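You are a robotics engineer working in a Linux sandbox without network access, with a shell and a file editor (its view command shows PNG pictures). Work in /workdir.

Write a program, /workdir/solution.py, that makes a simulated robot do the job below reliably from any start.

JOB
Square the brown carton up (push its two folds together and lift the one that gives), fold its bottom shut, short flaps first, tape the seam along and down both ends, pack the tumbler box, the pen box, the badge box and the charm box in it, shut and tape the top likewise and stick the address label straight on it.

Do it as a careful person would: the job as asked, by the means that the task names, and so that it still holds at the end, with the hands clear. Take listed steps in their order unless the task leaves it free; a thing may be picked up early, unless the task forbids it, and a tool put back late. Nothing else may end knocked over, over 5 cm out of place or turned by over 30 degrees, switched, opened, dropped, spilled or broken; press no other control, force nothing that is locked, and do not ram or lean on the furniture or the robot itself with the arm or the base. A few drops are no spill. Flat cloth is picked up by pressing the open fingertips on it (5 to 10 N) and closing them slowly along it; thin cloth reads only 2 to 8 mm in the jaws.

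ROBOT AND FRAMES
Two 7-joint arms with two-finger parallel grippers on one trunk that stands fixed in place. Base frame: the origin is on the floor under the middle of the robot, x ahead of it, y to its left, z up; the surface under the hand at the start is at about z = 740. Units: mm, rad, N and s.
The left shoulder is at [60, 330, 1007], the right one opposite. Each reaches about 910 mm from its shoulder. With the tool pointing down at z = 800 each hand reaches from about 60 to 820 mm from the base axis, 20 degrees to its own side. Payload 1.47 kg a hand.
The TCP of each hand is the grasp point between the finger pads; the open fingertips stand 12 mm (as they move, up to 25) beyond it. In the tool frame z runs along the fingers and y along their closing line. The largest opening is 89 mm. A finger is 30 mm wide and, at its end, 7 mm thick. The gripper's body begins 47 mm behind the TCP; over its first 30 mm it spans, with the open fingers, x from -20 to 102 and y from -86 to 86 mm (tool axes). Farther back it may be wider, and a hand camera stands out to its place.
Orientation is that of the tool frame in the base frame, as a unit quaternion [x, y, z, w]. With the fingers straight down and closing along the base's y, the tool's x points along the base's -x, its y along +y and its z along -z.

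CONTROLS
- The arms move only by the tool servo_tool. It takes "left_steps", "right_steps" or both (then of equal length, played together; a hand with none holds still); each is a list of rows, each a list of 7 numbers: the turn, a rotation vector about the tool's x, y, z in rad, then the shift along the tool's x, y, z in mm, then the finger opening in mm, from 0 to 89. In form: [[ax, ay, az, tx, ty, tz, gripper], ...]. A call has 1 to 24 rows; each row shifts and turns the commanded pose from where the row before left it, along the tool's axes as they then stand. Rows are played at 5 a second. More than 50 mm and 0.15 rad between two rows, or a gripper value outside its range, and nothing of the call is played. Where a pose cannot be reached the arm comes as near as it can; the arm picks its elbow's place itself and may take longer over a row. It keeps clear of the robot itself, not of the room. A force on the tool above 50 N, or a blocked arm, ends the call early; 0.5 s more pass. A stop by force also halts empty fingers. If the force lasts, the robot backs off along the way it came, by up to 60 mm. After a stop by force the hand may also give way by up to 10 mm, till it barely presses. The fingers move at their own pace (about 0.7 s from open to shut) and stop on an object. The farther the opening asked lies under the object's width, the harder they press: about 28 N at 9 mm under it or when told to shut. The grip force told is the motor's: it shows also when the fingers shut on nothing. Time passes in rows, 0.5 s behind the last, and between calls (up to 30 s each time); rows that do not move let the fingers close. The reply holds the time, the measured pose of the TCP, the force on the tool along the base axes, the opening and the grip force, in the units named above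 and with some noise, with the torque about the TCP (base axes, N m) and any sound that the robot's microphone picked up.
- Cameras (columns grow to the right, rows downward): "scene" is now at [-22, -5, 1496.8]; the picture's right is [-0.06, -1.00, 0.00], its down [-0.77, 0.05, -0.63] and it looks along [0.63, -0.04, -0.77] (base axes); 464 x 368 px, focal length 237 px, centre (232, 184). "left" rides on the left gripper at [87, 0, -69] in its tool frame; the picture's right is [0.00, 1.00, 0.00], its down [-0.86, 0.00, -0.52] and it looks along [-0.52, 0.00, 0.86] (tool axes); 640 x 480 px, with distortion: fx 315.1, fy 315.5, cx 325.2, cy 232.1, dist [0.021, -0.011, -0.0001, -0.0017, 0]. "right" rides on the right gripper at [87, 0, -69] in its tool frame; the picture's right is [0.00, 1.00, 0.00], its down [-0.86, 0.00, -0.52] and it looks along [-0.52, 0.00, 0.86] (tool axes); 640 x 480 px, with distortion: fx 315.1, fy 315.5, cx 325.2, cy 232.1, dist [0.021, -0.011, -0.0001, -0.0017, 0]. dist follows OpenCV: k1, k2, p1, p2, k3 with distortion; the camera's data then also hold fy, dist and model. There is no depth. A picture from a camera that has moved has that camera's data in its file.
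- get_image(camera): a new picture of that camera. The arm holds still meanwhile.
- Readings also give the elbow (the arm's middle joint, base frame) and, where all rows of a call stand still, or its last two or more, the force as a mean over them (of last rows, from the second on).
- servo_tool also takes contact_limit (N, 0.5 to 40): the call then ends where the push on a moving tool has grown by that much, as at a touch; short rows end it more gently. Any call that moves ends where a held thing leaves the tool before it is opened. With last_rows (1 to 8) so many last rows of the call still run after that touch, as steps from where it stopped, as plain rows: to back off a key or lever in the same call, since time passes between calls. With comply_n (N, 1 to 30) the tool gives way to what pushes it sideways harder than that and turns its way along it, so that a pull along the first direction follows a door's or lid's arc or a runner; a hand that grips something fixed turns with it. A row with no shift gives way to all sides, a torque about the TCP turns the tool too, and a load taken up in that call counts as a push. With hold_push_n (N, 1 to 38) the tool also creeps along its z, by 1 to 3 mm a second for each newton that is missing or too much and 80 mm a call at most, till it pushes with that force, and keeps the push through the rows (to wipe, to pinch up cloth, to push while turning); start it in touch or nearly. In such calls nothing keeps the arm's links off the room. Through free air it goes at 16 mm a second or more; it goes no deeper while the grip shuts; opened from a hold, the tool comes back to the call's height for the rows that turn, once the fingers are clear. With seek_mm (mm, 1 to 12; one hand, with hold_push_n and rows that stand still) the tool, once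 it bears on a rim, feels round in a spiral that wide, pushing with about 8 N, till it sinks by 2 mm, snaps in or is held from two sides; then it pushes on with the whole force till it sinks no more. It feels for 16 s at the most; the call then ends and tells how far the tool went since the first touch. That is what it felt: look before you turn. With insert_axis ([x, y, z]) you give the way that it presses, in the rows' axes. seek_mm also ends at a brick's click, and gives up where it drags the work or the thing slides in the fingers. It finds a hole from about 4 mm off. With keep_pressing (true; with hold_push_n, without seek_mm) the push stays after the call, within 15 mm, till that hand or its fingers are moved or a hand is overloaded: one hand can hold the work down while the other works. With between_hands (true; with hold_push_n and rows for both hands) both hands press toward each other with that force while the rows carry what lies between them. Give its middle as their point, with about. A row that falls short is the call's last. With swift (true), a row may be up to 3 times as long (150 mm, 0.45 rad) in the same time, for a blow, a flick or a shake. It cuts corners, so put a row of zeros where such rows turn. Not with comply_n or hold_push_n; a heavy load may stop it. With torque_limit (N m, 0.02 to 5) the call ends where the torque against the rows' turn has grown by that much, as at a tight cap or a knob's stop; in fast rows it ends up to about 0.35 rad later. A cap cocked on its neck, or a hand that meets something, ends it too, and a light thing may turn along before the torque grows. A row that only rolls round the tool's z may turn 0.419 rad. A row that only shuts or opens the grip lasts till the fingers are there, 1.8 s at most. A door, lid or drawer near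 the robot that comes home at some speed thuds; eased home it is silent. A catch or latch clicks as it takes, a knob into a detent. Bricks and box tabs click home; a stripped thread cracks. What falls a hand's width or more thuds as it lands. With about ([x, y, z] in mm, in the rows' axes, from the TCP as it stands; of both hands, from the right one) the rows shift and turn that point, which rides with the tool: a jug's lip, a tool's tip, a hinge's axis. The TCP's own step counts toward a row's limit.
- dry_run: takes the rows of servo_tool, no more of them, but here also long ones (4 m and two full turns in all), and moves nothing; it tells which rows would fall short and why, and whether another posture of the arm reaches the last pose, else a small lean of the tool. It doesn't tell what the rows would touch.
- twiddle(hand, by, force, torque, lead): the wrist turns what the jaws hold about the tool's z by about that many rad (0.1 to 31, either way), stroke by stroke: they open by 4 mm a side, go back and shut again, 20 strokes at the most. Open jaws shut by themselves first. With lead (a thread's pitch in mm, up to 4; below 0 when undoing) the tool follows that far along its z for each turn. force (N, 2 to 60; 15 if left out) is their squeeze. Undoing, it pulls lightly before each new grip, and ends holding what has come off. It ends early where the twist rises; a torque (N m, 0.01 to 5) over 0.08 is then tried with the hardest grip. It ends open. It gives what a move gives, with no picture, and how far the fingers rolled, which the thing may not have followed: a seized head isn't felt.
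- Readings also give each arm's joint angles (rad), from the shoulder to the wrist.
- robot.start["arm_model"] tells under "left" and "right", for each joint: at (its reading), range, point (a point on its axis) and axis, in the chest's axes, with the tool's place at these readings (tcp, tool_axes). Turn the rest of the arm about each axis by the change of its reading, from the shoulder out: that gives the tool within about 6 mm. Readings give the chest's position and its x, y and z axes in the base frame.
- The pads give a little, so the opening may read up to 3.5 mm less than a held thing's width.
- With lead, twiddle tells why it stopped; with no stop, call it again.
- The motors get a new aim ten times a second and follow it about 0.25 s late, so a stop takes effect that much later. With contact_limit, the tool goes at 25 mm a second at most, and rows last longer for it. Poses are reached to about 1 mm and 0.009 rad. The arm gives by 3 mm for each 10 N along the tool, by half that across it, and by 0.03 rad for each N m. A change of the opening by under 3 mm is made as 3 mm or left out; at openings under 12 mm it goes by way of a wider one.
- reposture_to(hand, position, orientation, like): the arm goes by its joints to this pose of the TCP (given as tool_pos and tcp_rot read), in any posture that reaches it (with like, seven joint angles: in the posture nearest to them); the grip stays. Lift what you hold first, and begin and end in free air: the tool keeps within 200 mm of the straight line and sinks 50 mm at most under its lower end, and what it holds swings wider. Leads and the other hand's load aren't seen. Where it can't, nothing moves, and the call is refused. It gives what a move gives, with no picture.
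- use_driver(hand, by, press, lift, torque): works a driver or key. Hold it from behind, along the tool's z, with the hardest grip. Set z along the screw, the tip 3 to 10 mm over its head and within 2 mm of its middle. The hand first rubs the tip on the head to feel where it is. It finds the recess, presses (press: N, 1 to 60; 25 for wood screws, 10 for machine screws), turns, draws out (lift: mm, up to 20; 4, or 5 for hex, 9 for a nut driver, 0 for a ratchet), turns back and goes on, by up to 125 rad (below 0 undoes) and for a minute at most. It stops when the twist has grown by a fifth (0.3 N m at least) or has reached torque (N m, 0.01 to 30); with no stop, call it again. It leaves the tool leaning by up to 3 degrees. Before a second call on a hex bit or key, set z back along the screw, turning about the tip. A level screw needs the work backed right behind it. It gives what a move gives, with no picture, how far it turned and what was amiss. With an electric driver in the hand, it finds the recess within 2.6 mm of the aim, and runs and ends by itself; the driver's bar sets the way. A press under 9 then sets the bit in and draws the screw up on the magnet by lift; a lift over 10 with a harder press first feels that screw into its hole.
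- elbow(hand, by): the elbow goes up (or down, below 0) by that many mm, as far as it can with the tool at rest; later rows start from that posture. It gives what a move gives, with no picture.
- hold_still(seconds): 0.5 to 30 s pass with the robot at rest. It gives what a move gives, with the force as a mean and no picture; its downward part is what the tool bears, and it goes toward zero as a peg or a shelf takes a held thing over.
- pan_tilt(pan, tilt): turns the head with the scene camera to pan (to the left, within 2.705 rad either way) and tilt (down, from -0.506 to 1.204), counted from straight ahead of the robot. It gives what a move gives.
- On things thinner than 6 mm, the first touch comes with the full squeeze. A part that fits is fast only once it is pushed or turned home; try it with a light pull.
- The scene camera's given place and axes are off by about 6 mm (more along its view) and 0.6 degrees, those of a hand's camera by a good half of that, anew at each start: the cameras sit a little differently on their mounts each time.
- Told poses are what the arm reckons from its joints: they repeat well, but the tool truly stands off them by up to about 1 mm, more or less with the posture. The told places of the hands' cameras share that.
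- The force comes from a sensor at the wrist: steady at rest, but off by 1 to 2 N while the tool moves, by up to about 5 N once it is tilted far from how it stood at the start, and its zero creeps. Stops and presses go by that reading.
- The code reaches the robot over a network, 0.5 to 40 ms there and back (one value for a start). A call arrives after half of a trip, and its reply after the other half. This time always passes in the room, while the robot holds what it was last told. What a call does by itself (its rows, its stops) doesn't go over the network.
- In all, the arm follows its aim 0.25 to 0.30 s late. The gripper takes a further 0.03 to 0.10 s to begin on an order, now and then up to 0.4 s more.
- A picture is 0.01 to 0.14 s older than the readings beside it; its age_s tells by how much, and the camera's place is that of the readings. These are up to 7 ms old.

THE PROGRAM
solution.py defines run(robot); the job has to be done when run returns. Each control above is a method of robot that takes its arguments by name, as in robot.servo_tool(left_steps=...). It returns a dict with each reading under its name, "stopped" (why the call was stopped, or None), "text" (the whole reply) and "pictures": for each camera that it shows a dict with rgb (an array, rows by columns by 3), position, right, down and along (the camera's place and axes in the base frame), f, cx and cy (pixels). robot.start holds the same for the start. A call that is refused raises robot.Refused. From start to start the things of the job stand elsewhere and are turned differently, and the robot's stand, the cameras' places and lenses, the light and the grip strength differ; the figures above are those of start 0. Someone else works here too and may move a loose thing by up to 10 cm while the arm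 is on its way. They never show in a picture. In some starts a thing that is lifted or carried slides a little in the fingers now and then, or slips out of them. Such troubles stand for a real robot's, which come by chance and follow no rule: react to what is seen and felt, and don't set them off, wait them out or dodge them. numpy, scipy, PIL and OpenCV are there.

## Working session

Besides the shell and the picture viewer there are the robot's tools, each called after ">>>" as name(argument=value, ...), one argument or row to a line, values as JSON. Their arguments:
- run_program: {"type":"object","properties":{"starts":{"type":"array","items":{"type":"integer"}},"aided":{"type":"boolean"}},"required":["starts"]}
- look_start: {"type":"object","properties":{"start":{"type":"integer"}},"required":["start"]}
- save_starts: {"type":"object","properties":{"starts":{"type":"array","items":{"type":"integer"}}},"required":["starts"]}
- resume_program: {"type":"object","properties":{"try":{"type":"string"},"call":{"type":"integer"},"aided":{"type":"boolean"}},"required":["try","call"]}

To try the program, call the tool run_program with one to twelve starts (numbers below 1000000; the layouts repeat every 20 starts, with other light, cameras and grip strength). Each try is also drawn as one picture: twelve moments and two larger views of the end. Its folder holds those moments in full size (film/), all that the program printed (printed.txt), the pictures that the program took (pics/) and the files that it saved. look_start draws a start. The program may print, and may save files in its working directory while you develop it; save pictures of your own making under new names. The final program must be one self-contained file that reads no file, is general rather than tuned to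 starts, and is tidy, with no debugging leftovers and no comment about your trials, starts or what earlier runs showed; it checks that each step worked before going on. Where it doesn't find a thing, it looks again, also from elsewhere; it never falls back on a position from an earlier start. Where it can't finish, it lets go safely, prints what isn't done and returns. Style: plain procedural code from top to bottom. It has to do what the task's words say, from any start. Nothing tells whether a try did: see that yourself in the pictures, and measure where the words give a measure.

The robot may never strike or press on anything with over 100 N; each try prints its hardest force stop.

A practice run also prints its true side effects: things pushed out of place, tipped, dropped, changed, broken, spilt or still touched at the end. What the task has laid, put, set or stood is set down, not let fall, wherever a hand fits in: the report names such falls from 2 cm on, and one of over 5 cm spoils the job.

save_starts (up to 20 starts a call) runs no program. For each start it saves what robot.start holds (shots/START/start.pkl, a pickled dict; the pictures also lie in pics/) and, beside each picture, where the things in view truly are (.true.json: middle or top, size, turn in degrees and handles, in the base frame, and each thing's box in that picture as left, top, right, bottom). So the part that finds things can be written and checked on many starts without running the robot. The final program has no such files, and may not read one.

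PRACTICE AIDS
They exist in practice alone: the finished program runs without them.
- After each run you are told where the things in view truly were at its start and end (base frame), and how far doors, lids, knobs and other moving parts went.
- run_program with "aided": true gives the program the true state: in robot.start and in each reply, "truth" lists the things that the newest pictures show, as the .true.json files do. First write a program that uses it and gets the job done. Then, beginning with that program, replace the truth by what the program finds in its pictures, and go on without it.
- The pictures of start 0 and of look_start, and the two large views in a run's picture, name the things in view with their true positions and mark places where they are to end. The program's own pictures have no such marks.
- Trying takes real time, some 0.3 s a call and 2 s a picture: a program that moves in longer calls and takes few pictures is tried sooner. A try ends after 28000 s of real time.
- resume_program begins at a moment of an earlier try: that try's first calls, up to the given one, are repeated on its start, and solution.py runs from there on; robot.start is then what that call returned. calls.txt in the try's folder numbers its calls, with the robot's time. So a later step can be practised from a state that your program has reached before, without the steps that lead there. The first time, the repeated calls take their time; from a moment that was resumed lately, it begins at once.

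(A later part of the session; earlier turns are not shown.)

>>> run_program(
  starts=[100,101,104,105,106,109,114,115],
  aided=true,
)

```text
start 100: the program ran to its end; ended at 220 s after 110 calls; force stops 0; side effects: none; picture: runs/055_start100/film.png
truly, at the start (base frame, mm): brown carton middle [440.0, -160.0, 742.0], turned -90.0 degrees; tumbler box middle [538.0, 242.0, 768.0], turned -148.0 degrees; brown carton inside top [395.0, -160.0, 828.0], turned -90.0 degrees; pen box middle [388.0, 87.0, 752.0], turned -77.0 degrees; badge box middle [618.0, -77.0, 755.0], turned 21.0 degrees; charm box middle [511.0, 8.0, 752.0], turned 122.0 degrees; address label middle [650.0, 75.0, 830.0], turned -90.0 degrees; brown carton left wall middle [440.0, -125.0, 749.0], turned to 2.0 degrees (shut 90.0, open 0.0); brown carton left bottom flap middle [350.0, -125.0, 749.0], turned to 0.0 degrees (shut 90.0, open 0.0); brown carton front bottom flap middle [346.0, -160.0, 742.0], turned to 0.0 degrees (shut 90.0, open 0.0); brown carton back wall middle [440.0, -330.0, 752.0], turned to 178.0 degrees (shut 90.0, open 0.0); brown carton back bottom flap middle [346.0, -330.0, 752.0], turned to 0.0 degrees (shut 90.0, open 0.0); brown carton left top flap middle [530.0, -125.0, 749.0], turned to 0.0 degrees (shut 90.0, open 0.0); brown carton front top flap middle [534.0, -160.0, 742.0], turned to 0.0 degrees (shut 90.0, open 0.0); brown carton back top flap middle [534.0, -330.0, 752.0], turned to 0.0 degrees (shut 90.0, open 0.0); label block middle [650.0, 75.0, 785.0], turned -90.0 degrees
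truly, at the end (base frame, mm): brown carton middle [442.0, -159.0, 742.0], turned -92.0 degrees; tumbler box middle [538.0, 242.0, 768.0], turned -148.0 degrees; brown carton inside top [397.0, -158.0, 828.0], turned -92.0 degrees; pen box middle [388.0, 87.0, 752.0], turned -77.0 degrees; badge box middle [619.0, -77.0, 755.0], turned 21.0 degrees; charm box middle [511.0, 8.0, 752.0], turned 122.0 degrees; address label middle [650.0, 75.0, 830.0], turned -90.0 degrees; brown carton right bottom flap middle [344.0, -361.0, 745.0], turned to 0.0 degrees (shut 90.0, open 0.0); brown carton right wall middle [434.0, -364.0, 745.0], turned to 2.0 degrees (shut 90.0, open 0.0); brown carton back bottom flap middle [341.0, -325.0, 752.0], turned to -0.0 degrees (shut 90.0, open 0.0); brown carton back wall middle [435.0, -329.0, 752.0], turned to 178.0 degrees (shut 90.0, open 0.0); brown carton back top flap middle [529.0, -333.0, 751.0], turned to 0.4 degrees (shut 90.0, open 0.0); blue tape gun middle [696.0, -556.0, 789.0], turned 122.0 degrees
truly, parts that move: brown carton left wall turns from 90 (shut) to 0 (open) degrees: 2 at the start, 2 to 2 on the way, 2 at the end; brown carton left bottom flap turns from 90 (shut) to 0 (open) degrees: 0 at the start, 0 to 0 on the way, 0 at the end; brown carton front bottom flap turns from 90 (shut) to 0 (open) degrees: 0 at the start, 0 to 0 on the way, 0 at the end; brown carton back wall turns from 90 (shut) to 0 (open) degrees: 178 at the start, 178 to 178 on the way, 178 at the end; brown carton back bottom flap turns from 90 (shut) to 0 (open) degrees: 0 at the start, 0 to 0 on the way, -0 at the end; brown carton left top flap turns from 90 (shut) to 0 (open) degrees: 0 at the start, 0 to 0 on the way, 0 at the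 end; brown carton front top flap turns from 90 (shut) to 0 (open) degrees: 0 at the start, 0 to 0 on the way, 0 at the end; brown carton back top flap turns from 90 (shut) to 0 (open) degrees: 0 at the start, 0 to 0.5 on the way, 0.4 at the end
home 0 160
there is no room to lay the tape gun on its side

start 101: the program ran to its end; ended at 85 s after 47 calls; force stops 0; side effects: none; picture: runs/055_start101/film.png
truly, at the start (base frame, mm): brown carton middle [527.0, -199.0, 742.0], turned -64.0 degrees; tumbler box middle [748.0, 216.0, 768.0], turned 11.0 degrees; brown carton inside top [487.0, -218.0, 828.0], turned -64.0 degrees; pen box middle [584.0, 7.0, 752.0], turned -172.0 degrees; badge box middle [719.0, -64.0, 755.0], turned 0.0 degrees; charm box middle [506.0, 131.0, 752.0], turned 2.0 degrees; address label middle [731.0, 95.0, 830.0], turned -93.0 degrees; brown carton back wall middle [600.0, -352.0, 752.0], turned to 178.0 degrees (shut 90.0, open 0.0); brown carton back bottom flap middle [516.0, -393.0, 752.0], turned to 0.0 degrees (shut 90.0, open 0.0); brown carton back top flap middle [685.0, -312.0, 752.0], turned to 0.0 degrees (shut 90.0, open 0.0); brown carton front bottom flap middle [442.0, -240.0, 742.0], turned to 0.0 degrees (shut 90.0, open 0.0); brown carton left wall middle [512.0, -167.0, 749.0], turned to 2.0 degrees (shut 90.0, open 0.0); brown carton left bottom flap middle [431.0, -206.0, 749.0], turned to 0.0 degrees (shut 90.0, open 0.0); brown carton front top flap middle [612.0, -159.0, 742.0], turned to 0.0 degrees (shut 90.0, open 0.0); blue tape gun middle [609.0, -546.0, 769.0], turned 12.0 degrees; brown carton left top flap middle [593.0, -129.0, 749.0], turned to 0.0 degrees (shut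 90.0, open 0.0)
truly, at the end (base frame, mm): brown carton middle [492.0, -139.0, 742.0], turned -74.0 degrees; tumbler box middle [748.0, 216.0, 768.0], turned 11.0 degrees; brown carton inside top [450.0, -151.0, 828.0], turned -74.0 degrees; pen box middle [582.0, 26.0, 752.0], turned -169.0 degrees; badge box middle [719.0, -64.0, 755.0], turned 0.0 degrees; charm box middle [506.0, 131.0, 752.0], turned 2.0 degrees; address label middle [731.0, 95.0, 830.0], turned -93.0 degrees; brown carton back bottom flap middle [449.0, -328.0, 752.0], turned to 0.0 degrees (shut 90.0, open 0.0); blue tape gun middle [673.0, -535.0, 827.0], turned 124.0 degrees; brown carton back wall middle [539.0, -303.0, 752.0], turned to 178.0 degrees (shut 90.0, open 0.0)
truly, parts that move: brown carton back wall turns from 90 (shut) to 0 (open) degrees: 178 at the start, 178 to 178 on the way, 178 at the end; brown carton back bottom flap turns from 90 (shut) to 0 (open) degrees: 0 at the start, 0 to 0 on the way, 0 at the end; brown carton back top flap turns from 90 (shut) to 0 (open) degrees: 0 at the start, 0 to 0 on the way, 0 at the end; brown carton front bottom flap turns from 90 (shut) to 0 (open) degrees: 0 at the start, 0 to 0 on the way, 0 at the end; brown carton left wall turns from 90 (shut) to 0 (open) degrees: 2 at the start, 2 to 2 on the way, 2 at the end; brown carton left bottom flap turns from 90 (shut) to 0 (open) degrees: 0 at the start, 0 to 0 on the way, 0 at the end; brown carton front top flap turns from 90 (shut) to 0 (open) degrees: 0 at the start, 0 to 0 on the way, 0 at the end; brown carton left top flap turns from 90 (shut) to 0 (open) degrees: 0 at the start, 0 to 0 on the way, 0 at the end
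there is no room to lay the tape gun on its side

start 104: the program ran to its end; ended at 176 s after 82 calls; force stops 0; side effects: none; picture: runs/055_start104/film.png
truly, at the start (base frame, mm): brown carton middle [556.0, -238.0, 742.0], turned -100.0 degrees; tumbler box middle [509.0, 186.0, 768.0], turned 118.0 degrees; brown carton inside top [512.0, -230.0, 828.0], turned -100.0 degrees; pen box middle [490.0, -43.0, 752.0], turned -174.0 degrees; badge box middle [646.0, 131.0, 755.0], turned -60.0 degrees; charm box middle [632.0, 43.0, 752.0], turned -25.0 degrees; address label middle [750.0, 25.0, 830.0], turned -90.0 degrees; brown carton left bottom flap middle [474.0, -187.0, 749.0], turned to 0.0 degrees (shut 90.0, open 0.0); brown carton front bottom flap middle [463.0, -221.0, 742.0], turned to 0.0 degrees (shut 90.0, open 0.0); label block middle [750.0, 25.0, 785.0], turned -90.0 degrees; brown carton left wall middle [562.0, -204.0, 749.0], turned to 2.0 degrees (shut 90.0, open 0.0); brown carton back bottom flap middle [433.0, -388.0, 752.0], turned to 0.0 degrees (shut 90.0, open 0.0)
truly, at the end (base frame, mm): brown carton middle [553.0, -236.0, 742.0], turned -106.0 degrees; tumbler box middle [509.0, 186.0, 768.0], turned 118.0 degrees; brown carton inside top [510.0, -224.0, 828.0], turned -106.0 degrees; pen box middle [490.0, -43.0, 752.0], turned -174.0 degrees; badge box middle [646.0, 131.0, 755.0], turned -60.0 degrees; charm box middle [632.0, 43.0, 752.0], turned -25.0 degrees; address label middle [750.0, 25.0, 830.0], turned -90.0 degrees; brown carton right bottom flap middle [411.0, -410.0, 745.0], turned to -0.0 degrees (shut 90.0, open 0.0); brown carton back bottom flap middle [417.0, -375.0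, 752.0], turned to 0.0 degrees (shut 90.0, open 0.0); brown carton right wall middle [498.0, -434.0, 745.0], turned to 2.0 degrees (shut 90.0, open 0.0); brown carton back wall middle [507.0, -400.0, 752.0], turned to 178.0 degrees (shut 90.0, open 0.0); brown carton right top flap middle [584.0, -458.0, 745.0], turned to -0.0 degrees (shut 90.0, open 0.0); brown carton back top flap middle [598.0, -425.0, 752.0], turned to 0.0 degrees (shut 90.0, open 0.0); blue tape gun middle [696.0, -523.0, 827.0], turned 92.0 degrees
truly, parts that move: brown carton left bottom flap turns from 90 (shut) to 0 (open) degrees: 0 at the start, 0 to 0 on the way, 0 at the end; brown carton front bottom flap turns from 90 (shut) to 0 (open) degrees: 0 at the start, 0 to 0 on the way, 0 at the end; brown carton left wall turns from 90 (shut) to 0 (open) degrees: 2 at the start, 2 to 2 on the way, 2 at the end; brown carton back bottom flap turns from 90 (shut) to 0 (open) degrees: 0 at the start, 0 to 0 on the way, 0 at the end; brown carton back wall turns from 90 (shut) to 0 (open) degrees: 178 at the start, 178 to 178 on the way, 178 at the end; brown carton back top flap turns from 90 (shut) to 0 (open) degrees: 0 at the start, 0 to 0 on the way, 0 at the end; brown carton right top flap turns from 90 (shut) to 0 (open) degrees: -0 at the start, -0 to -0 on the way, -0 at the end; brown carton right wall turns from 90 (shut) to 0 (open) degrees: 2 at the start, 2 to 2 on the way, 2 at the end
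the gun was not found

start 105: the program ran to its end; ended at 138 s after 60 calls; force stops 0; side effects: none; picture: runs/055_start105/film.png
truly, at the start (base frame, mm): brown carton middle [455.0, -76.0, 742.0], turned -118.0 degrees; tumbler box middle [501.0, 340.0, 768.0], turned -20.0 degrees; brown carton inside top [416.0, -55.0, 828.0], turned -118.0 degrees; pen box middle [405.0, 222.0, 752.0], turned 21.0 degrees; badge box middle [619.0, 63.0, 755.0], turned 91.0 degrees; charm box middle [675.0, 208.0, 752.0], turned -177.0 degrees; address label middle [571.0, 189.0, 830.0], turned -78.0 degrees; brown carton back wall middle [374.0, -226.0, 752.0], turned to 178.0 degrees (shut 90.0, open 0.0); brown carton back top flap middle [457.0, -271.0, 752.0], turned to 0.0 degrees (shut 90.0, open 0.0); brown carton left wall middle [471.0, -46.0, 749.0], turned to 2.0 degrees (shut 90.0, open 0.0); brown carton front top flap middle [537.0, -121.0, 742.0], turned to 0.0 degrees (shut 90.0, open 0.0); brown carton left top flap middle [551.0, -88.0, 749.0], turned to 0.0 degrees (shut 90.0, open 0.0); brown carton back bottom flap middle [291.0, -181.0, 752.0], turned to 0.0 degrees (shut 90.0, open 0.0); brown carton front bottom flap middle [372.0, -32.0, 742.0], turned to 0.0 degrees (shut 90.0, open 0.0); brown carton left bottom flap middle [392.0, -3.0, 749.0], turned to 0.0 degrees (shut 90.0, open 0.0); label block middle [571.0, 189.0, 785.0], turned -78.0 degrees
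truly, at the end (base frame, mm): brown carton middle [455.0, -76.0, 742.0], turned -118.0 degrees; tumbler box middle [501.0, 340.0, 768.0], turned -20.0 degrees; brown carton inside top [416.0, -55.0, 828.0], turned -118.0 degrees; pen box middle [405.0, 222.0, 752.0], turned 21.0 degrees; badge box middle [619.0, 63.0, 755.0], turned 91.0 degrees; charm box middle [675.0, 208.0, 752.0], turned -177.0 degrees; address label middle [571.0, 189.0, 830.0], turned -78.0 degrees; blue tape gun middle [619.0, -719.0, 789.0], turned -178.0 degrees; brown carton back top flap middle [457.0, -271.0, 752.0], turned to 0.0 degrees (shut 90.0, open 0.0); label block middle [571.0, 189.0, 785.0], turned -78.0 degrees; brown carton back wall middle [374.0, -226.0, 752.0], turned to 178.0 degrees (shut 90.0, open 0.0)
truly, parts that move: brown carton back wall turns from 90 (shut) to 0 (open) degrees: 178 at the start, 178 to 178 on the way, 178 at the end; brown carton back top flap turns from 90 (shut) to 0 (open) degrees: 0 at the start, 0 to 0 on the way, 0 at the end; brown carton left wall turns from 90 (shut) to 0 (open) degrees: 2 at the start, 2 to 2 on the way, 2 at the end; brown carton front top flap turns from 90 (shut) to 0 (open) degrees: 0 at the start, 0 to 0 on the way, 0 at the end; brown carton left top flap turns from 90 (shut) to 0 (open) degrees: 0 at the start, 0 to 0 on the way, 0 at the end; brown carton back bottom flap turns from 90 (shut) to 0 (open) degrees: 0 at the start, 0 to 0 on the way, 0 at the end; brown carton front bottom flap turns from 90 (shut) to 0 (open) degrees: 0 at the start, 0 to 0 on the way, 0 at the end; brown carton left bottom flap turns from 90 (shut) to 0 (open) degrees: 0 at the start, 0 to 0 on the way, 0 at the end
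there is no room to lay the tape gun on its side

start 106: the program ran to its end; ended at 293 s after 132 calls; force stops 0; side effects: none; picture: runs/055_start106/film.png
truly, at the start (base frame, mm): brown carton middle [601.0, -47.0, 742.0], turned -101.0 degrees; tumbler box middle [744.0, 351.0, 768.0], turned 173.0 degrees; brown carton inside top [558.0, -39.0, 828.0], turned -101.0 degrees; pen box middle [644.0, 120.0, 752.0], turned -2.0 degrees; badge box middle [557.0, 224.0, 755.0], turned 156.0 degrees; charm box middle [797.0, 14.0, 752.0], turned -64.0 degrees; address label middle [732.0, 224.0, 830.0], turned -92.0 degrees; brown carton back bottom flap middle [477.0, -196.0, 752.0], turned to 0.0 degrees (shut 90.0, open 0.0); brown carton front bottom flap middle [509.0, -29.0, 742.0], turned to 0.0 degrees (shut 90.0, open 0.0); brown carton left bottom flap middle [520.0, 4.0, 749.0], turned to 0.0 degrees (shut 90.0, open 0.0); brown carton right bottom flap middle [475.0, -231.0, 745.0], turned to -0.0 degrees (shut 90.0, open 0.0); brown carton back wall middle [570.0, -214.0, 752.0], turned to 178.0 degrees (shut 90.0, open 0.0); brown carton left wall middle [608.0, -13.0, 749.0], turned to 2.0 degrees (shut 90.0, open 0.0); brown carton back top flap middle [662.0, -232.0, 752.0], turned to 0.0 degrees (shut 90.0, open 0.0); brown carton front top flap middle [694.0, -65.0, 742.0], turned to 0.0 degrees (shut 90.0, open 0.0); brown carton left top flap middle [696.0, -29.0, 749.0], turned to 0.0 degrees (shut 90.0, open 0.0)
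truly, at the end (base frame, mm): brown carton middle [596.0, -22.0, 742.0], turned -95.0 degrees; tumbler box middle [744.0, 351.0, 768.0], turned 173.0 degrees; brown carton inside top [551.0, -18.0, 828.0], turned -95.0 degrees; pen box middle [644.0, 120.0, 752.0], turned -2.0 degrees; badge box middle [557.0, 224.0, 755.0], turned 156.0 degrees; charm box middle [797.0, 14.0, 752.0], turned -64.0 degrees; address label middle [732.0, 224.0, 830.0], turned -92.0 degrees; blue tape gun middle [604.0, -736.0, 789.0], turned -166.0 degrees
truly, parts that move: brown carton back bottom flap turns from 90 (shut) to 0 (open) degrees: 0 at the start, 0 to 0 on the way, 0 at the end; brown carton front bottom flap turns from 90 (shut) to 0 (open) degrees: 0 at the start, 0 to 0 on the way, 0 at the end; brown carton left bottom flap turns from 90 (shut) to 0 (open) degrees: 0 at the start, 0 to 0 on the way, 0 at the end; brown carton right bottom flap turns from 90 (shut) to 0 (open) degrees: -0 at the start, -0 to -0 on the way, -0 at the end; brown carton back wall turns from 90 (shut) to 0 (open) degrees: 178 at the start, 178 to 178 on the way, 178 at the end; brown carton left wall turns from 90 (shut) to 0 (open) degrees: 2 at the start, 2 to 2 on the way, 2 at the end; brown carton back top flap turns from 90 (shut) to 0 (open) degrees: 0 at the start, 0 to 0 on the way, 0 at the end; brown carton front top flap turns from 90 (shut) to 0 (open) degrees: 0 at the start, 0 to 0 on the way, 0 at the end
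home 0 144
there is no room to lay the tape gun on its side

start 109: the program ran to its end; ended at 66 s after 34 calls; force stops 0; side effects: none; picture: runs/055_start109/film.png
truly, at the start (base frame, mm): brown carton middle [486.0, -248.0, 742.0], turned -76.0 degrees; tumbler box middle [494.0, 191.0, 768.0], turned -116.0 degrees; brown carton inside top [443.0, -260.0, 828.0], turned -76.0 degrees; pen box middle [476.0, -6.0, 752.0], turned -110.0 degrees; badge box middle [366.0, 119.0, 755.0], turned 61.0 degrees; charm box middle [777.0, 31.0, 752.0], turned -15.0 degrees; address label middle [643.0, 30.0, 830.0], turned -97.0 degrees; brown carton front bottom flap middle [395.0, -272.0, 742.0], turned to 0.0 degrees (shut 90.0, open 0.0); brown carton left bottom flap middle [390.0, -237.0, 749.0], turned to 0.0 degrees (shut 90.0, open 0.0); brown carton left wall middle [477.0, -214.0, 749.0], turned to 2.0 degrees (shut 90.0, open 0.0); brown carton back bottom flap middle [437.0, -436.0, 752.0], turned to 0.0 degrees (shut 90.0, open 0.0); brown carton back wall middle [528.0, -413.0, 752.0], turned to 178.0 degrees (shut 90.0, open 0.0); brown carton left top flap middle [564.0, -192.0, 749.0], turned to 0.0 degrees (shut 90.0, open 0.0); brown carton front top flap middle [577.0, -225.0, 742.0], turned to 0.0 degrees (shut 90.0, open 0.0); brown carton back top flap middle [619.0, -390.0, 752.0], turned to 0.0 degrees (shut 90.0, open 0.0); label block middle [643.0, 30.0, 785.0], turned -97.0 degrees
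truly, at the end (base frame, mm): brown carton middle [401.0, -203.0, 742.0], turned -48.0 degrees; tumbler box middle [494.0, 191.0, 768.0], turned -116.0 degrees; brown carton inside top [368.0, -233.0, 828.0], turned -48.0 degrees; pen box middle [447.0, 18.0, 752.0], turned -139.0 degrees; badge box middle [366.0, 119.0, 755.0], turned 61.0 degrees; charm box middle [777.0, 31.0, 752.0], turned -15.0 degrees; address label middle [643.0, 30.0, 830.0], turned -97.0 degrees; brown carton back bottom flap middle [446.0, -392.0, 752.0], turned to 0.0 degrees (shut 90.0, open 0.0); brown carton back wall middle [515.0, -328.0, 752.0], turned to 178.0 degrees (shut 90.0, open 0.0); brown carton front bottom flap middle [332.0, -266.0, 742.0], turned to 0.0 degrees (shut 90.0, open 0.0); brown carton left bottom flap middle [311.0, -238.0, 749.0], turned to 0.0 degrees (shut 90.0, open 0.0); blue tape gun middle [716.0, -608.0, 789.0], turned 95.0 degrees
truly, parts that move: brown carton front bottom flap turns from 90 (shut) to 0 (open) degrees: 0 at the start, 0 to 0 on the way, 0 at the end; brown carton left bottom flap turns from 90 (shut) to 0 (open) degrees: 0 at the start, 0 to 0 on the way, 0 at the end; brown carton left wall turns from 90 (shut) to 0 (open) degrees: 2 at the start, 2 to 2 on the way, 2 at the end; brown carton back bottom flap turns from 90 (shut) to 0 (open) degrees: 0 at the start, 0 to 0 on the way, 0 at the end; brown carton back wall turns from 90 (shut) to 0 (open) degrees: 178 at the start, 178 to 178 on the way, 178 at the end; brown carton left top flap turns from 90 (shut) to 0 (open) degrees: 0 at the start, 0 to 0 on the way, 0 at the end; brown carton front top flap turns from 90 (shut) to 0 (open) degrees: 0 at the start, 0 to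 0 on the way, 0 at the end; brown carton back top flap turns from 90 (shut) to 0 (open) degrees: 0 at the start, 0 to 0 on the way, 0 at the end
there is no room to lay the tape gun on its side

start 114: the program ran to its end; ended at 61 s after 33 calls; force stops 0; side effects: none; picture: runs/055_start114/film.png
truly, at the start (base frame, mm): brown carton middle [606.0, -194.0, 742.0], turned -78.0 degrees; tumbler box middle [556.0, 203.0, 768.0], turned -163.0 degrees; brown carton inside top [562.0, -203.0, 828.0], turned -78.0 degrees; pen box middle [615.0, 22.0, 752.0], turned -1.0 degrees; badge box middle [474.0, 50.0, 755.0], turned 110.0 degrees; charm box middle [748.0, 191.0, 752.0], turned -9.0 degrees; address label middle [800.0, 75.0, 830.0], turned -90.0 degrees; brown carton left bottom flap middle [510.0, -178.0, 749.0], turned to 0.0 degrees (shut 90.0, open 0.0); brown carton front bottom flap middle [514.0, -214.0, 742.0], turned to 0.0 degrees (shut 90.0, open 0.0); brown carton left wall middle [599.0, -160.0, 749.0], turned to 2.0 degrees (shut 90.0, open 0.0); brown carton back bottom flap middle [549.0, -380.0, 752.0], turned to 0.0 degrees (shut 90.0, open 0.0); brown carton left top flap middle [687.0, -141.0, 749.0], turned to 0.0 degrees (shut 90.0, open 0.0); brown carton front top flap middle [698.0, -175.0, 742.0], turned to 0.0 degrees (shut 90.0, open 0.0); brown carton back wall middle [641.0, -361.0, 752.0], turned to 178.0 degrees (shut 90.0, open 0.0); label block middle [800.0, 75.0, 785.0], turned -90.0 degrees; brown carton back top flap middle [733.0, -341.0, 752.0], turned to 0.0 degrees (shut 90.0, open 0.0)
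truly, at the end (base frame, mm): brown carton middle [586.0, -91.0, 742.0], turned -85.0 degrees; tumbler box middle [556.0, 203.0, 768.0], turned -163.0 degrees; brown carton inside top [541.0, -95.0, 828.0], turned -85.0 degrees; pen box middle [615.0, 55.0, 752.0], turned 6.0 degrees; badge box middle [474.0, 51.0, 755.0], turned 110.0 degrees; charm box middle [748.0, 191.0, 752.0], turned -9.0 degrees; address label middle [800.0, 75.0, 830.0], turned -90.0 degrees
truly, parts that move: brown carton left bottom flap turns from 90 (shut) to 0 (open) degrees: 0 at the start, 0 to 0 on the way, 0 at the end; brown carton front bottom flap turns from 90 (shut) to 0 (open) degrees: 0 at the start, 0 to 0 on the way, 0 at the end; brown carton left wall turns from 90 (shut) to 0 (open) degrees: 2 at the start, 2 to 2 on the way, 2 at the end; brown carton back bottom flap turns from 90 (shut) to 0 (open) degrees: 0 at the start, 0 to 0 on the way, 0 at the end; brown carton left top flap turns from 90 (shut) to 0 (open) degrees: 0 at the start, 0 to 0 on the way, 0 at the end; brown carton front top flap turns from 90 (shut) to 0 (open) degrees: 0 at the start, 0 to 0 on the way, 0 at the end; brown carton back wall turns from 90 (shut) to 0 (open) degrees: 178 at the start, 178 to 178 on the way, 178 at the end; brown carton back top flap turns from 90 (shut) to 0 (open) degrees: 0 at the start, 0 to 0 on the way, 0 at the end
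there is no room to lay the tape gun on its side

start 115: the program ran to its end; ended at 59 s after 33 calls; force stops 0; side effects: none; picture: runs/055_start115/film.png
truly, at the start (base frame, mm): brown carton middle [440.0, -110.0, 742.0], turned -90.0 degrees; tumbler box middle [503.0, 305.0, 768.0], turned 122.0 degrees; brown carton inside top [395.0, -110.0, 828.0], turned -90.0 degrees; pen box middle [465.0, 72.0, 752.0], turned -1.0 degrees; badge box middle [363.0, 142.0, 755.0], turned 26.0 degrees; charm box middle [518.0, 150.0, 752.0], turned 2.0 degrees; address label middle [650.0, 125.0, 830.0], turned -90.0 degrees; brown carton left bottom flap middle [350.0, -75.0, 749.0], turned to 0.0 degrees (shut 90.0, open 0.0); brown carton front bottom flap middle [346.0, -110.0, 742.0], turned to 0.0 degrees (shut 90.0, open 0.0); brown carton left wall middle [440.0, -75.0, 749.0], turned to 2.0 degrees (shut 90.0, open 0.0); label block middle [650.0, 125.0, 785.0], turned -90.0 degrees; brown carton back bottom flap middle [346.0, -280.0, 752.0], turned to 0.0 degrees (shut 90.0, open 0.0); brown carton back wall middle [440.0, -280.0, 752.0], turned to 178.0 degrees (shut 90.0, open 0.0); brown carton left top flap middle [530.0, -75.0, 749.0], turned to 0.0 degrees (shut 90.0, open 0.0); brown carton front top flap middle [534.0, -110.0, 742.0], turned to 0.0 degrees (shut 90.0, open 0.0); brown carton back top flap middle [534.0, -280.0, 752.0], turned to 0.0 degrees (shut 90.0, open 0.0)
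truly, at the end (base frame, mm): brown carton middle [440.0, -110.0, 742.0], turned -90.0 degrees; tumbler box middle [503.0, 305.0, 768.0], turned 122.0 degrees; brown carton inside top [395.0, -110.0, 828.0], turned -90.0 degrees; pen box middle [465.0, 72.0, 752.0], turned -1.0 degrees; badge box middle [363.0, 142.0, 755.0], turned 26.0 degrees; charm box middle [518.0, 150.0, 752.0], turned 2.0 degrees; address label middle [650.0, 125.0, 830.0], turned -90.0 degrees; brown carton right bottom flap middle [350.0, -315.0, 745.0], turned to -0.0 degrees (shut 90.0, open 0.0); brown carton back bottom flap middle [346.0, -280.0, 752.0], turned to 0.0 degrees (shut 90.0, open 0.0); brown carton back wall middle [440.0, -280.0, 752.0], turned to 178.0 degrees (shut 90.0, open 0.0); blue tape gun middle [688.0, -487.0, 789.0], turned 131.0 degrees
truly, parts that move: brown carton left bottom flap turns from 90 (shut) to 0 (open) degrees: 0 at the start, 0 to 0 on the way, 0 at the end; brown carton front bottom flap turns from 90 (shut) to 0 (open) degrees: 0 at the start, 0 to 0 on the way, 0 at the end; brown carton left wall turns from 90 (shut) to 0 (open) degrees: 2 at the start, 2 to 2 on the way, 2 at the end; brown carton back bottom flap turns from 90 (shut) to 0 (open) degrees: 0 at the start, 0 to 0 on the way, 0 at the end; brown carton back wall turns from 90 (shut) to 0 (open) degrees: 178 at the start, 178 to 178 on the way, 178 at the end; brown carton left top flap turns from 90 (shut) to 0 (open) degrees: 0 at the start, 0 to 0 on the way, 0 at the end; brown carton front top flap turns from 90 (shut) to 0 (open) degrees: 0 at the start, 0 to 0 on the way, 0 at the end; brown carton back top flap turns from 90 (shut) to 0 (open) degrees: 0 at the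 start, 0 to 0 on the way, 0 at the end
there is no room to lay the tape gun on its side
```

```bash
cd /workdir; ls; ls src dev; wc -l src/*.py; ls runs | tail -12
```

```text
__pycache__
dev
pics
runs
shots
solution.py
src
start0
tmp
dev:
all.sh
b1.py
b2.py
b3.py
b4.py
b5.py
b6.py
b7.py
base0.py
chk.sh
cs.py
e1.py
e10.py
e11.py
e12.py
e13.py
e14.py
e15.py
e16.py
e17.py
e18.py
e19.py
e2.py
e20.py
e21.py
e22.py
e23.py
e24.py
e3.py
e4.py
e5.py
e6.py
e7.py
e8.py
e9.py
fake.py
g1.py
g10.py
g11.py
g12.py
g13.py
g14.py
g15.py
g16.py
g2.py
g3.py
g4.py
g5.py
g6.py
g7.py
g8.py
g9.py
geo.py
h1.py
h10.py
h11.py
h2.py
h3.py
h4.py
h5.py
h6.py
h7.py
h8.py
h9.py
k1.py
k2.py
k3.py
k4.py
k5.py
k6.py
k7.py
k8.py
k9.py
kin.py
kin2.py
lay.py
lib.py
maps.py
mont.py
off.py
r1.py
r2.py
r3.py
r4.py
r5.py
r6.py
t.py
v1.py
v2.py
v3.py
w1.py
w2.py
w3.py
w4.py
w5.py
world.py

src:
d0_debug.py
mk.sh
p1_motion.py
p2_vision.py
p3_find.py
p4_boxes.py
p5_carton.py
p6_tape.py
p7_label.py
p8_run.py
rs.sh
t1.py
undefined.py
    99 src/d0_debug.py
   473 src/p1_motion.py
   145 src/p2_vision.py
   154 src/p3_find.py
   303 src/p4_boxes.py
   355 src/p5_carton.py
   386 src/p6_tape.py
    86 src/p7_label.py
    38 src/p8_run.py
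    32 src/t1.py
    24 src/undefined.py
  2095 total
054_start115
054_start116
054_start118
054_start119
055_start100
055_start101
055_start104
055_start105
055_start106
055_start109
055_start114
055_start115
```

```bash
cd /workdir; cat src/p6_tape.py
```

```text
# ---------------------------------------------------------------- taping

GUN_TILT = 43       # of the fingers from the normal of the gun's side; the handle then rests against the palm
GRIPPING_POSTURE = np.array([-0.6, -0.3, 0.1, 2.4, 0.9, 0.7, 1.7])
TAPING_POSTURE = np.array([1.6, -1.6, -1.45, 1.5, -0.5, 1.2, -0.25])       # the elbow out to the right
BRIDGING_POSTURE = np.array([0.7, 0.2, 0.15, 1.9, 0.15, 0.5, -0.3])        # the left elbow high, clear of the right wrist
ROLLER = 11         # its radius
PUSH = 10           # on the roller


def gun_pose(roller, ahead, up):
    """The hand on the gun's handle, from the roller's place, the way that the gun points, and the side of its roll."""
    side = np.cross(ahead, up)
    return roller - 187 * ahead + 33.5 * up + side, frame(ahead * sin(GUN_TILT) - side * cos(GUN_TILT), -ahead), 0


def resting_gun_pose(gun):
    ahead, up = heading(gun['turn']), heading(gun['turn'] + 90)
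    return gun_pose(gun['at'] + 141.5 * ahead - 50.5 * up + 31.5 * Z, ahead, up)


def carrying_pose():
    """The gun still on its side, high up to the right of the carton."""
    return gun_pose(np.array([640, -600, 1020]), X, Y)


def taping_pose(along, height, angle):
    """The roller at a place over the seam, with the gun at an angle to the seam."""
    seam = heading(things['carton']['turn'])
    ahead = -seam * cos(angle) - Z * sin(angle)
    return gun_pose(in_carton(along, 0, height) - state['slide'] * ahead, ahead, Z * cos(angle) - seam * sin(angle))


def hovering_pose(top, angle):
    """The gun well above the right end of the carton, turned about the grip."""
    return taping_pose(-170 - 190 * cos(angle + 10), top + 260 - 190 * sin(angle + 10), angle)


def taping_stages(top):
    """The roller's way up the right end, along the seam and down the left end: place, height, gun angle, face's slope.

    The gun points into each face, since a push across it would pry the jaws open.
    """
    end = LENGTH / 2 + ROLLER
    return ([(-end, top - depth, 143, 180) for depth in (48, 34, 20, 8)]
            + [(along, top + ROLLER, np.interp(along, [-120, 0, 120], [108, 88, 50]), 90) for along in np.linspace(-114, 114, 11)]
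            + [(end, top - depth, 12, 0) for depth in (6, 20, 34, 48)])


def approach_path(top):
    along, height, angle, _ = taping_stages(top)[0]
    return [hovering_pose(top, angle), taping_pose(along - 30, top + 50, angle), taping_pose(along - 30, height, angle)]


def leaving_path(top, along, height, angle):
    """Off the face that the roller is on, and up. A level gun would bring the wrist against the left shoulder."""
    away = np.sign(along) * (height < top)
    return [taping_pose(along + 12 * away, height + 15 * (not away), angle), taping_pose(along + 12 * away, top + 45, max(angle, 35))]


def stroke_path(top):
    stages = [stage[:3] for stage in taping_stages(top)]
    return approach_path(top) + [taping_pose(*stage) for stage in stages] + leaving_path(top, *stages[-1])


def has_gun():
    """A twist can wedge the handle, so that the jaws stand wider than it is."""
    return 18 < reading('right', 'width') < 45 and reading('right', 'finger_force') > 8


def butt_pose(gun, camera_side, lean, rise=0):
    """The hand on the butt of a gun that rests on its nose at an angle rise. The fingers point toward the nose by lean."""
    ahead, up = heading(gun['turn']), heading(gun['turn'] + 90 - 180 * gun['form'])
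    grip = spin(np.cross(Z, ahead), rise) @ (33 * Z - (262 + rise / 4) * ahead)
    return gun['at'] + 150 * ahead - 16 * up + grip, frame(ahead * sin(lean) - Z * cos(lean), camera_side * ahead), 0


def gun_lane():
    """Where a gun that lay badly is put straight, clear of the carton and of the table's edges."""
    near, left = state['table']
    return dict(block((near + 270, max(-620, left - 1020)), 0, state['gun home']['size']), form=0)


def flip_gun(side, lean):
    """Lifts the gun by its butt, swings it past plumb and lays it down over its nose, on its other side."""
    lane, drawn_back = gun_lane(), 0
    things.pop('gun')
    state['load']['right'] = np.vstack([cuboid((70, 130, 285)) @ spin(Y, -side * angle) for angle in (0, 45, 90 - lean)])
    go('right', raised('right', aim('right'), TABLE + 340), step=12)
    arc = [butt_pose(lane, -side, np.interp(rise, [0, 70], [25, 110 - lean]), rise) for rise in range(80, -1, -10)]
    if has_gun():
        insist(travel('right', shifted(arc[0], 50 * Z), *arc) and has_gun())
    for pose in arc:
        while has_gun() and go('right', shifted(pose, -drawn_back * X), step=10, twist=4, contact_limit=7):
            if pose is arc[-1] or drawn_back > 90:
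                break
            go('right', shifted(aim('right'), -20 * X + 3 * Z), step=8)       # the nose has stubbed on the table
            drawn_back += 20
    things['gun'] = lane


def turn_gun_round():
    """Takes a gun that lies badly by its butt, and flips it or draws it straight. One out of reach is slid nearer first."""
    gun, lane = things['gun'], gun_lane()
    for lean, side in itertools.product((40, 15, -10, -30), (-1, 1)):
        grip, flip = opened(butt_pose(gun, side, lean), 56), gun['form'] and lean > 0
        drawn = [dict(gun, at=lane['at'], turn=turn) for turn in np.linspace(wrap(gun['turn']), 0, 7)]
        onward = [raised('right', grip, TABLE + 340)] if flip else [butt_pose(stage, side, lean) for stage in drawn]
        path = [over(grip), grip, *onward]
        if clearance(filled_in(path), others('gun')) > 8 and reachable('right', path):
            break
    else:
        way = lane['at'] - gun['at']
        return slide('gun', [way * min(1, most / np.linalg.norm(way)) for most in (160, 80)], 10)
    insist(travel('right', *path))
    found = match(picture('right'), 'gun', [forms_of('gun')[gun['form']][1]], gun['at'], [gun['turn']])
    if found['seen'] > 0.5 and np.linalg.norm(found['at'] - gun['at']) < 20:
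        grip = opened(butt_pose(dict(gun, at=found['at'], turn=found['turn']), side, lean), 56)
    if not (go('right', over(grip), over(grip, 45), step=25) or go('right', grip, contact_limit=8)):
        set_jaws('right', 0)
    if has_gun() and flip:
        flip_gun(side, lean)
    elif has_gun():
        go('right', *onward, step=12, twist=5, contact_limit=15)
        things['gun'] = drawn[-1]
    release('right', 56)
    back_off('right', over(aim('right')))


def tip_gun_over(view):
    """Pushes a gun that stands on its edge onto its side. Its roll is sought at both ends of the handle."""
    handle = things['gun']
    ahead = max(heading(handle['turn']), -heading(handle['turn']), key=lambda way: sample(
        view, coloured(view, 'tape'), handle['at'] + 70 * Z + np.linspace(80, 130, 12)[:, None] * way).sum())
    middle = handle['at'] + 120 * ahead
    things['gun'] = block(handle['at'] + 87 * ahead, bearing(ahead), handle['size'])
    for way, side in itertools.product((np.cross(Z, ahead), np.cross(ahead, Z)), (ahead, -ahead)):
        path = [tips_at(middle + offset * way + height * Z, frame(-Z, side), 0)
                for offset, height in ((-60, 180), (-60, 80), (35, 80), (35, 180))]
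        if (on_table(middle + 110 * way) and gaps((middle + 70 * way)[None], others('gun'))[0] > 50
                and clearance(filled_in(path), others('gun')) > 8 and reachable('right', path)):
            insist(travel('right', *path))
            go('right', *path[1:3], contact_limit=10)
            return back_off('right', shifted(aim('right'), 100 * Z))
    raise RuntimeError('there is no room to lay the tape gun on its side')


def take_gun():
    """Grips the gun by its handle, coming down behind the roll, and lifts it."""
    for _ in range(8):
        view = find('gun')
        gun = things['gun']
        if gun['form'] == 2:
            tip_gun_over(view)
            continue
        rest = opened(resting_gun_pose(gun), 56)
        ready = shifted(over(rest, 20), 125 * Z)
        path = [ready, rest, raised('right', rest, 1000), carrying_pose()]
        if not is_home(gun) and (gun['form'] or clearance(filled_in(path), others('gun')) < 8 or not reachable('right', path)):
            turn_gun_round()
            continue
        swing_like('right', carrying_pose(), GRIPPING_POSTURE)
        insist(travel('right', *path))
        found = match(picture('right'), 'gun', [forms_of('gun')[0][1]], gun['at'], [gun['turn']])
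        if found['seen'] < 0.15 or np.linalg.norm(found['at'] - gun['at']) > 20:
            continue
        if not (go('right', shifted(ready, -85 * Z), step=25) or go('right', over(rest, 20), rest, contact_limit=8)):
            set_jaws('right', 0)
            if holds('right', 23) and not go('right', shifted(aim('right'), 50 * Z), step=8) and holds('right', 23):
                body = np.vstack([points_of(part) for part in parts_of('gun', things.pop('gun'))])
                state['load']['right'], state['slide'] = (body - rest[0]) @ rest[1], 0
                return
        set_jaws('right', 56)
        back_off('right', over(aim('right'), 20), ready)
    raise RuntimeError('the tape gun could not be picked up')


def lay_gun_down():
    """Lays the gun at its own place, if it is still in the hand."""
    rest = resting_gun_pose(state['gun home'])
    if has_gun():
        swing_like('right', carrying_pose(), GRIPPING_POSTURE)
        above = [raised('right', rest, 1000), shifted(rest, 60 * Z)]
        stopped = travel('right', *above, rest) or go('right', above[1], step=30)
        insist(has_gun() and stopped)
    if has_gun():
        lower('right', rest)
    release('right', 56)
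    things['gun'] = state['gun home']
    back_off('right', over(aim('right'), 20), raised('right', over(aim('right'), 20), 950))


def is_home(gun):
    home = state['gun home']
    return gun['form'] == 0 and np.linalg.norm(gun['at'] - home['at']) < 25 and abs(wrap(gun['turn'] - home['turn'])) < 15


def keep_gun_at_home():
    """Looks whether the gun lies where it belongs, and brings it there if it slipped from the hand."""
    for _ in range(4):
        find('gun')
        if is_home(things['gun']):
            return
        take_gun()
        lay_gun_down()
    raise RuntimeError('the tape gun could not be put back')


def holding_pose(top):
    return tips_on(in_carton(75, 66, top), Z, pitched(heading(things['carton']['turn'] - 40), 35), 0)


def bridge_flaps(top):
    """The left fingertips press both long flaps shut, one on each side of the seam."""
    seam = heading(things['carton']['turn'])
    path = [tips_on(in_carton(70, 0, top + height), Z, pitched(seam, pitch), 76)
            for height, pitch in ((85, 60), (0, 60), (-5, 48), (-8, 35))]
    make_way('left', *path)
    take_posture('left', path[0], BRIDGING_POSTURE)
    insist(travel('left', *path, holding_pose(top), shifted(holding_pose(top), 120 * Z)))
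    set_elbow('left', 1300)
    insist(go('left', *path[1:], step=7, twist=4))
    if bear_down('left', shifted(path[-1], 8 * Z), 23) > 7:
        raise RuntimeError('the flaps do not lie flat')


def hold_beside_seam(top):
    """The left fingertips leave the seam to the gun and hold the carton down by its far flap."""
    pose = holding_pose(top)
    back_off('left', shifted(aim('left'), 35 * Z))
    insist(go('left', opened(shifted(pose, 35 * Z), 76), shifted(pose, 25 * Z)))
    bear_down('left', pose, 22)
    go('left', shifted(aim('left'), 6 * heading(things['carton']['turn']) - 2 * Z), step=3)       # against the roller's last push


def push_on(normal):
    return (force('right') - state['tare']) @ normal


def roll(stages, extra):
    """Rolls along one face with an even push. Gives the depth, beyond the arm's give, that this took."""
    seam = heading(things['carton']['turn'])
    for along, height, angle, slope in stages:
        normal = seam * cos(slope) + Z * sin(slope)
        give = 0.7 + 1.1 * sin(angle + 10 - slope) ** 2       # mm per N
        state['roller at'] = along, height, angle
        for _ in range(5):
            insist(go('right', shifted(taping_pose(along, height, angle), -(PUSH * give + extra) * normal), step=6, twist=3))
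            missing = PUSH - push_on(normal)
            if reading('right', 'width') > 23.5:
                missing = min(missing, 0)
            extra += 0.7 * missing * give
            if abs(extra) > 20 or reading('right', 'width') > 28:
                raise RuntimeError('the gun or the carton has shifted')
            if missing < 1.5:
                break
    return extra


def allow_for_slide(extra):
    """A roller that meets the carton early shows that the gun has slid forward in the jaws."""
    early = max(0, -3 - extra)
    state['slide'] += early
    if state['slide'] > 28:
        raise RuntimeError('the gun has slid too far in the jaws')
    return extra + early


def check_tape_runs():
    """The tape does not take under a roller that stands askew."""
    if not state['rips']:
        raise RuntimeError('no tape comes off the roll')
    state['rips'] = 0


def round_corner(along, height, angle):
    """Carries the last push on toward an edge, so that the roller goes over it by itself."""
    pressed = aim('right')[0] - taping_pose(*state['roller at'])[0]
    state['roller at'] = along, height, angle
    insist(go('right', shifted(taping_pose(along, height, angle), pressed), step=4, twist=3))


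def poise_gun(top):
    """Brings the gun over the right end, in the posture in which the arm can make the whole stroke."""
    hover = approach_path(top)[0]
    entry = shifted(hover, np.array([0, -120, 0]))
    insist(go('right', raised('right', aim('right'), 1000), carrying_pose(), step=30))
    if not swing_like('right', entry, TAPING_POSTURE):
        insist(change_posture('right', [entry, *stroke_path(top)], []))
    insist(go('right', entry, hover))
    set_elbow('right', 1075)
    wait(0.5)
    state['tare'] = force('right')      # the gun's weight, and the sensor's zero at this tilt


def touch_right_end(top):
    """Comes down beside the right end and feels for it with the roller. Gives how much farther it is than it seemed."""
    along, height, angle, _ = taping_stages(top)[0]
    hover, above, beside = approach_path(top)
    insist(go('right', hover, above, step=25))
    state['roller at'], state['rips'] = (along - 30, height, angle), 0
    insist(go('right', beside, contact_limit=7))
    go('right', taping_pose(along + 12, height, angle), step=3, contact_limit=4)
    bear_down('left', aim('left'), 23)      # a stop eases both hands
    return 3 + (measured('right')[0] - taping_pose(along, height, angle)[0]) @ heading(things['carton']['turn'])


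def run_tape(top):
    """The roller comes clear of each edge before it is pushed onto the next face; pushed into an edge it would jam."""
    stages = taping_stages(top)
    roll(stages[:4], allow_for_slide(touch_right_end(top)) - 5)
    for height in range(2, 40, 5):
        round_corner(stages[0][0], top + height, 135)
        if height > ROLLER and push_on(-heading(things['carton']['turn'])) < 2:
            break
    check_tape_runs()
    insist(go('right', taping_pose(stages[4][0], top + max(height, ROLLER + 4), stages[4][2]), step=6, twist=3))
    extra = allow_for_slide(roll(stages[4:10], -2))
    check_tape_runs()
    hold_beside_seam(top)
    allow_for_slide(roll(stages[10:-4], extra))
    check_tape_runs()
    round_corner(LENGTH / 2 + 6, top + ROLLER, 32)
    along, height, angle, _ = stages[-4]
    insist(go('right', taping_pose(along + 8, top + 3, 22), taping_pose(along + 8, height, angle), step=4, twist=3))
    roll(stages[-4:], -2)


def lift_gun(top):
    """Draws the gun off the carton, which cuts the tape, and takes it back above it, under the left arm."""
    if 'roller at' in state:
        along, height, angle = state.pop('roller at')
        offset = measured('right')[0] - taping_pose(along, height, angle)[0]
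        path = [shifted(pose, point(offset, max(0, offset[2]))) for pose in leaving_path(top, along, height, angle)]
        if back_off('right', *path):
            go('right', taping_pose(along + 6 * np.sign(along), top + 60, max(angle, 50)), step=10, twist=4)
        go('right', taping_pose(min(along, -60), top + 90, max(angle, 35)), hovering_pose(top, 60))


def tape_share(view, places):
    """The share of these places in line with the seam at which the tape stands out from the card beside it."""
    across = heading(things['carton']['turn'] - 90)
    points = np.array([[place + offset * across for offset in (-12, -6, 6, 12, -56, -46, 46, 56)] for place in places])
    saturation, value = (np.median(sample(view, view[key], points).reshape(-1, 2, 4), axis=2) for key in ('saturation', 'value'))
    return np.mean((saturation[:, 0] > saturation[:, 1] + 0.08) | (value[:, 0] > 1.12 * value[:, 1]))


def is_taped(top):
    """Looks at the seam and at both ends."""
    size = (LENGTH, WIDTH, top - TABLE)
    state['carton forms'] = [(size, [(cuboid(size), 1), (cuboid((LENGTH - 20, 56, 0), foot=size[2]), 0)])]
    if tape_share(find_carton(), [in_carton(along, 0, top) for along in range(-110, 111, 10)]) < 0.85:
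        things['carton']['size'][2] += 60
        return False
    for hand, aside in (('right', 85), ('left', -40)):
        tail = [in_carton(SIDE[hand] * LENGTH / 2, 0, top - depth) for depth in range(12, 41, 4)]
        if tape_share(look(hand, tail[-1], 260, 45, aside), tail) < 0.85:
            return False
    return True


def tape_seam(top):
    for _ in range(7):
        persist(bridge_flaps, top)
        things['carton']['size'][2] = top - TABLE
        take_gun()
        try:
            poise_gun(top)
            run_tape(top)
        except RuntimeError as trouble:
            print('A stroke of tape was broken off: %s.' % trouble)
        lift_gun(top)
        lay_gun_down()
        back_off('left', shifted(aim('left'), 100 * Z))
        try:
            keep_gun_at_home()
        except RuntimeError as trouble:
            if has_gun():
                raise
            print('The tape gun is not back in its place: %s.' % trouble)
        if is_taped(top):
            return
        centre_carton(top)
    raise RuntimeError('the tape does not run along the seam and down both ends')
```

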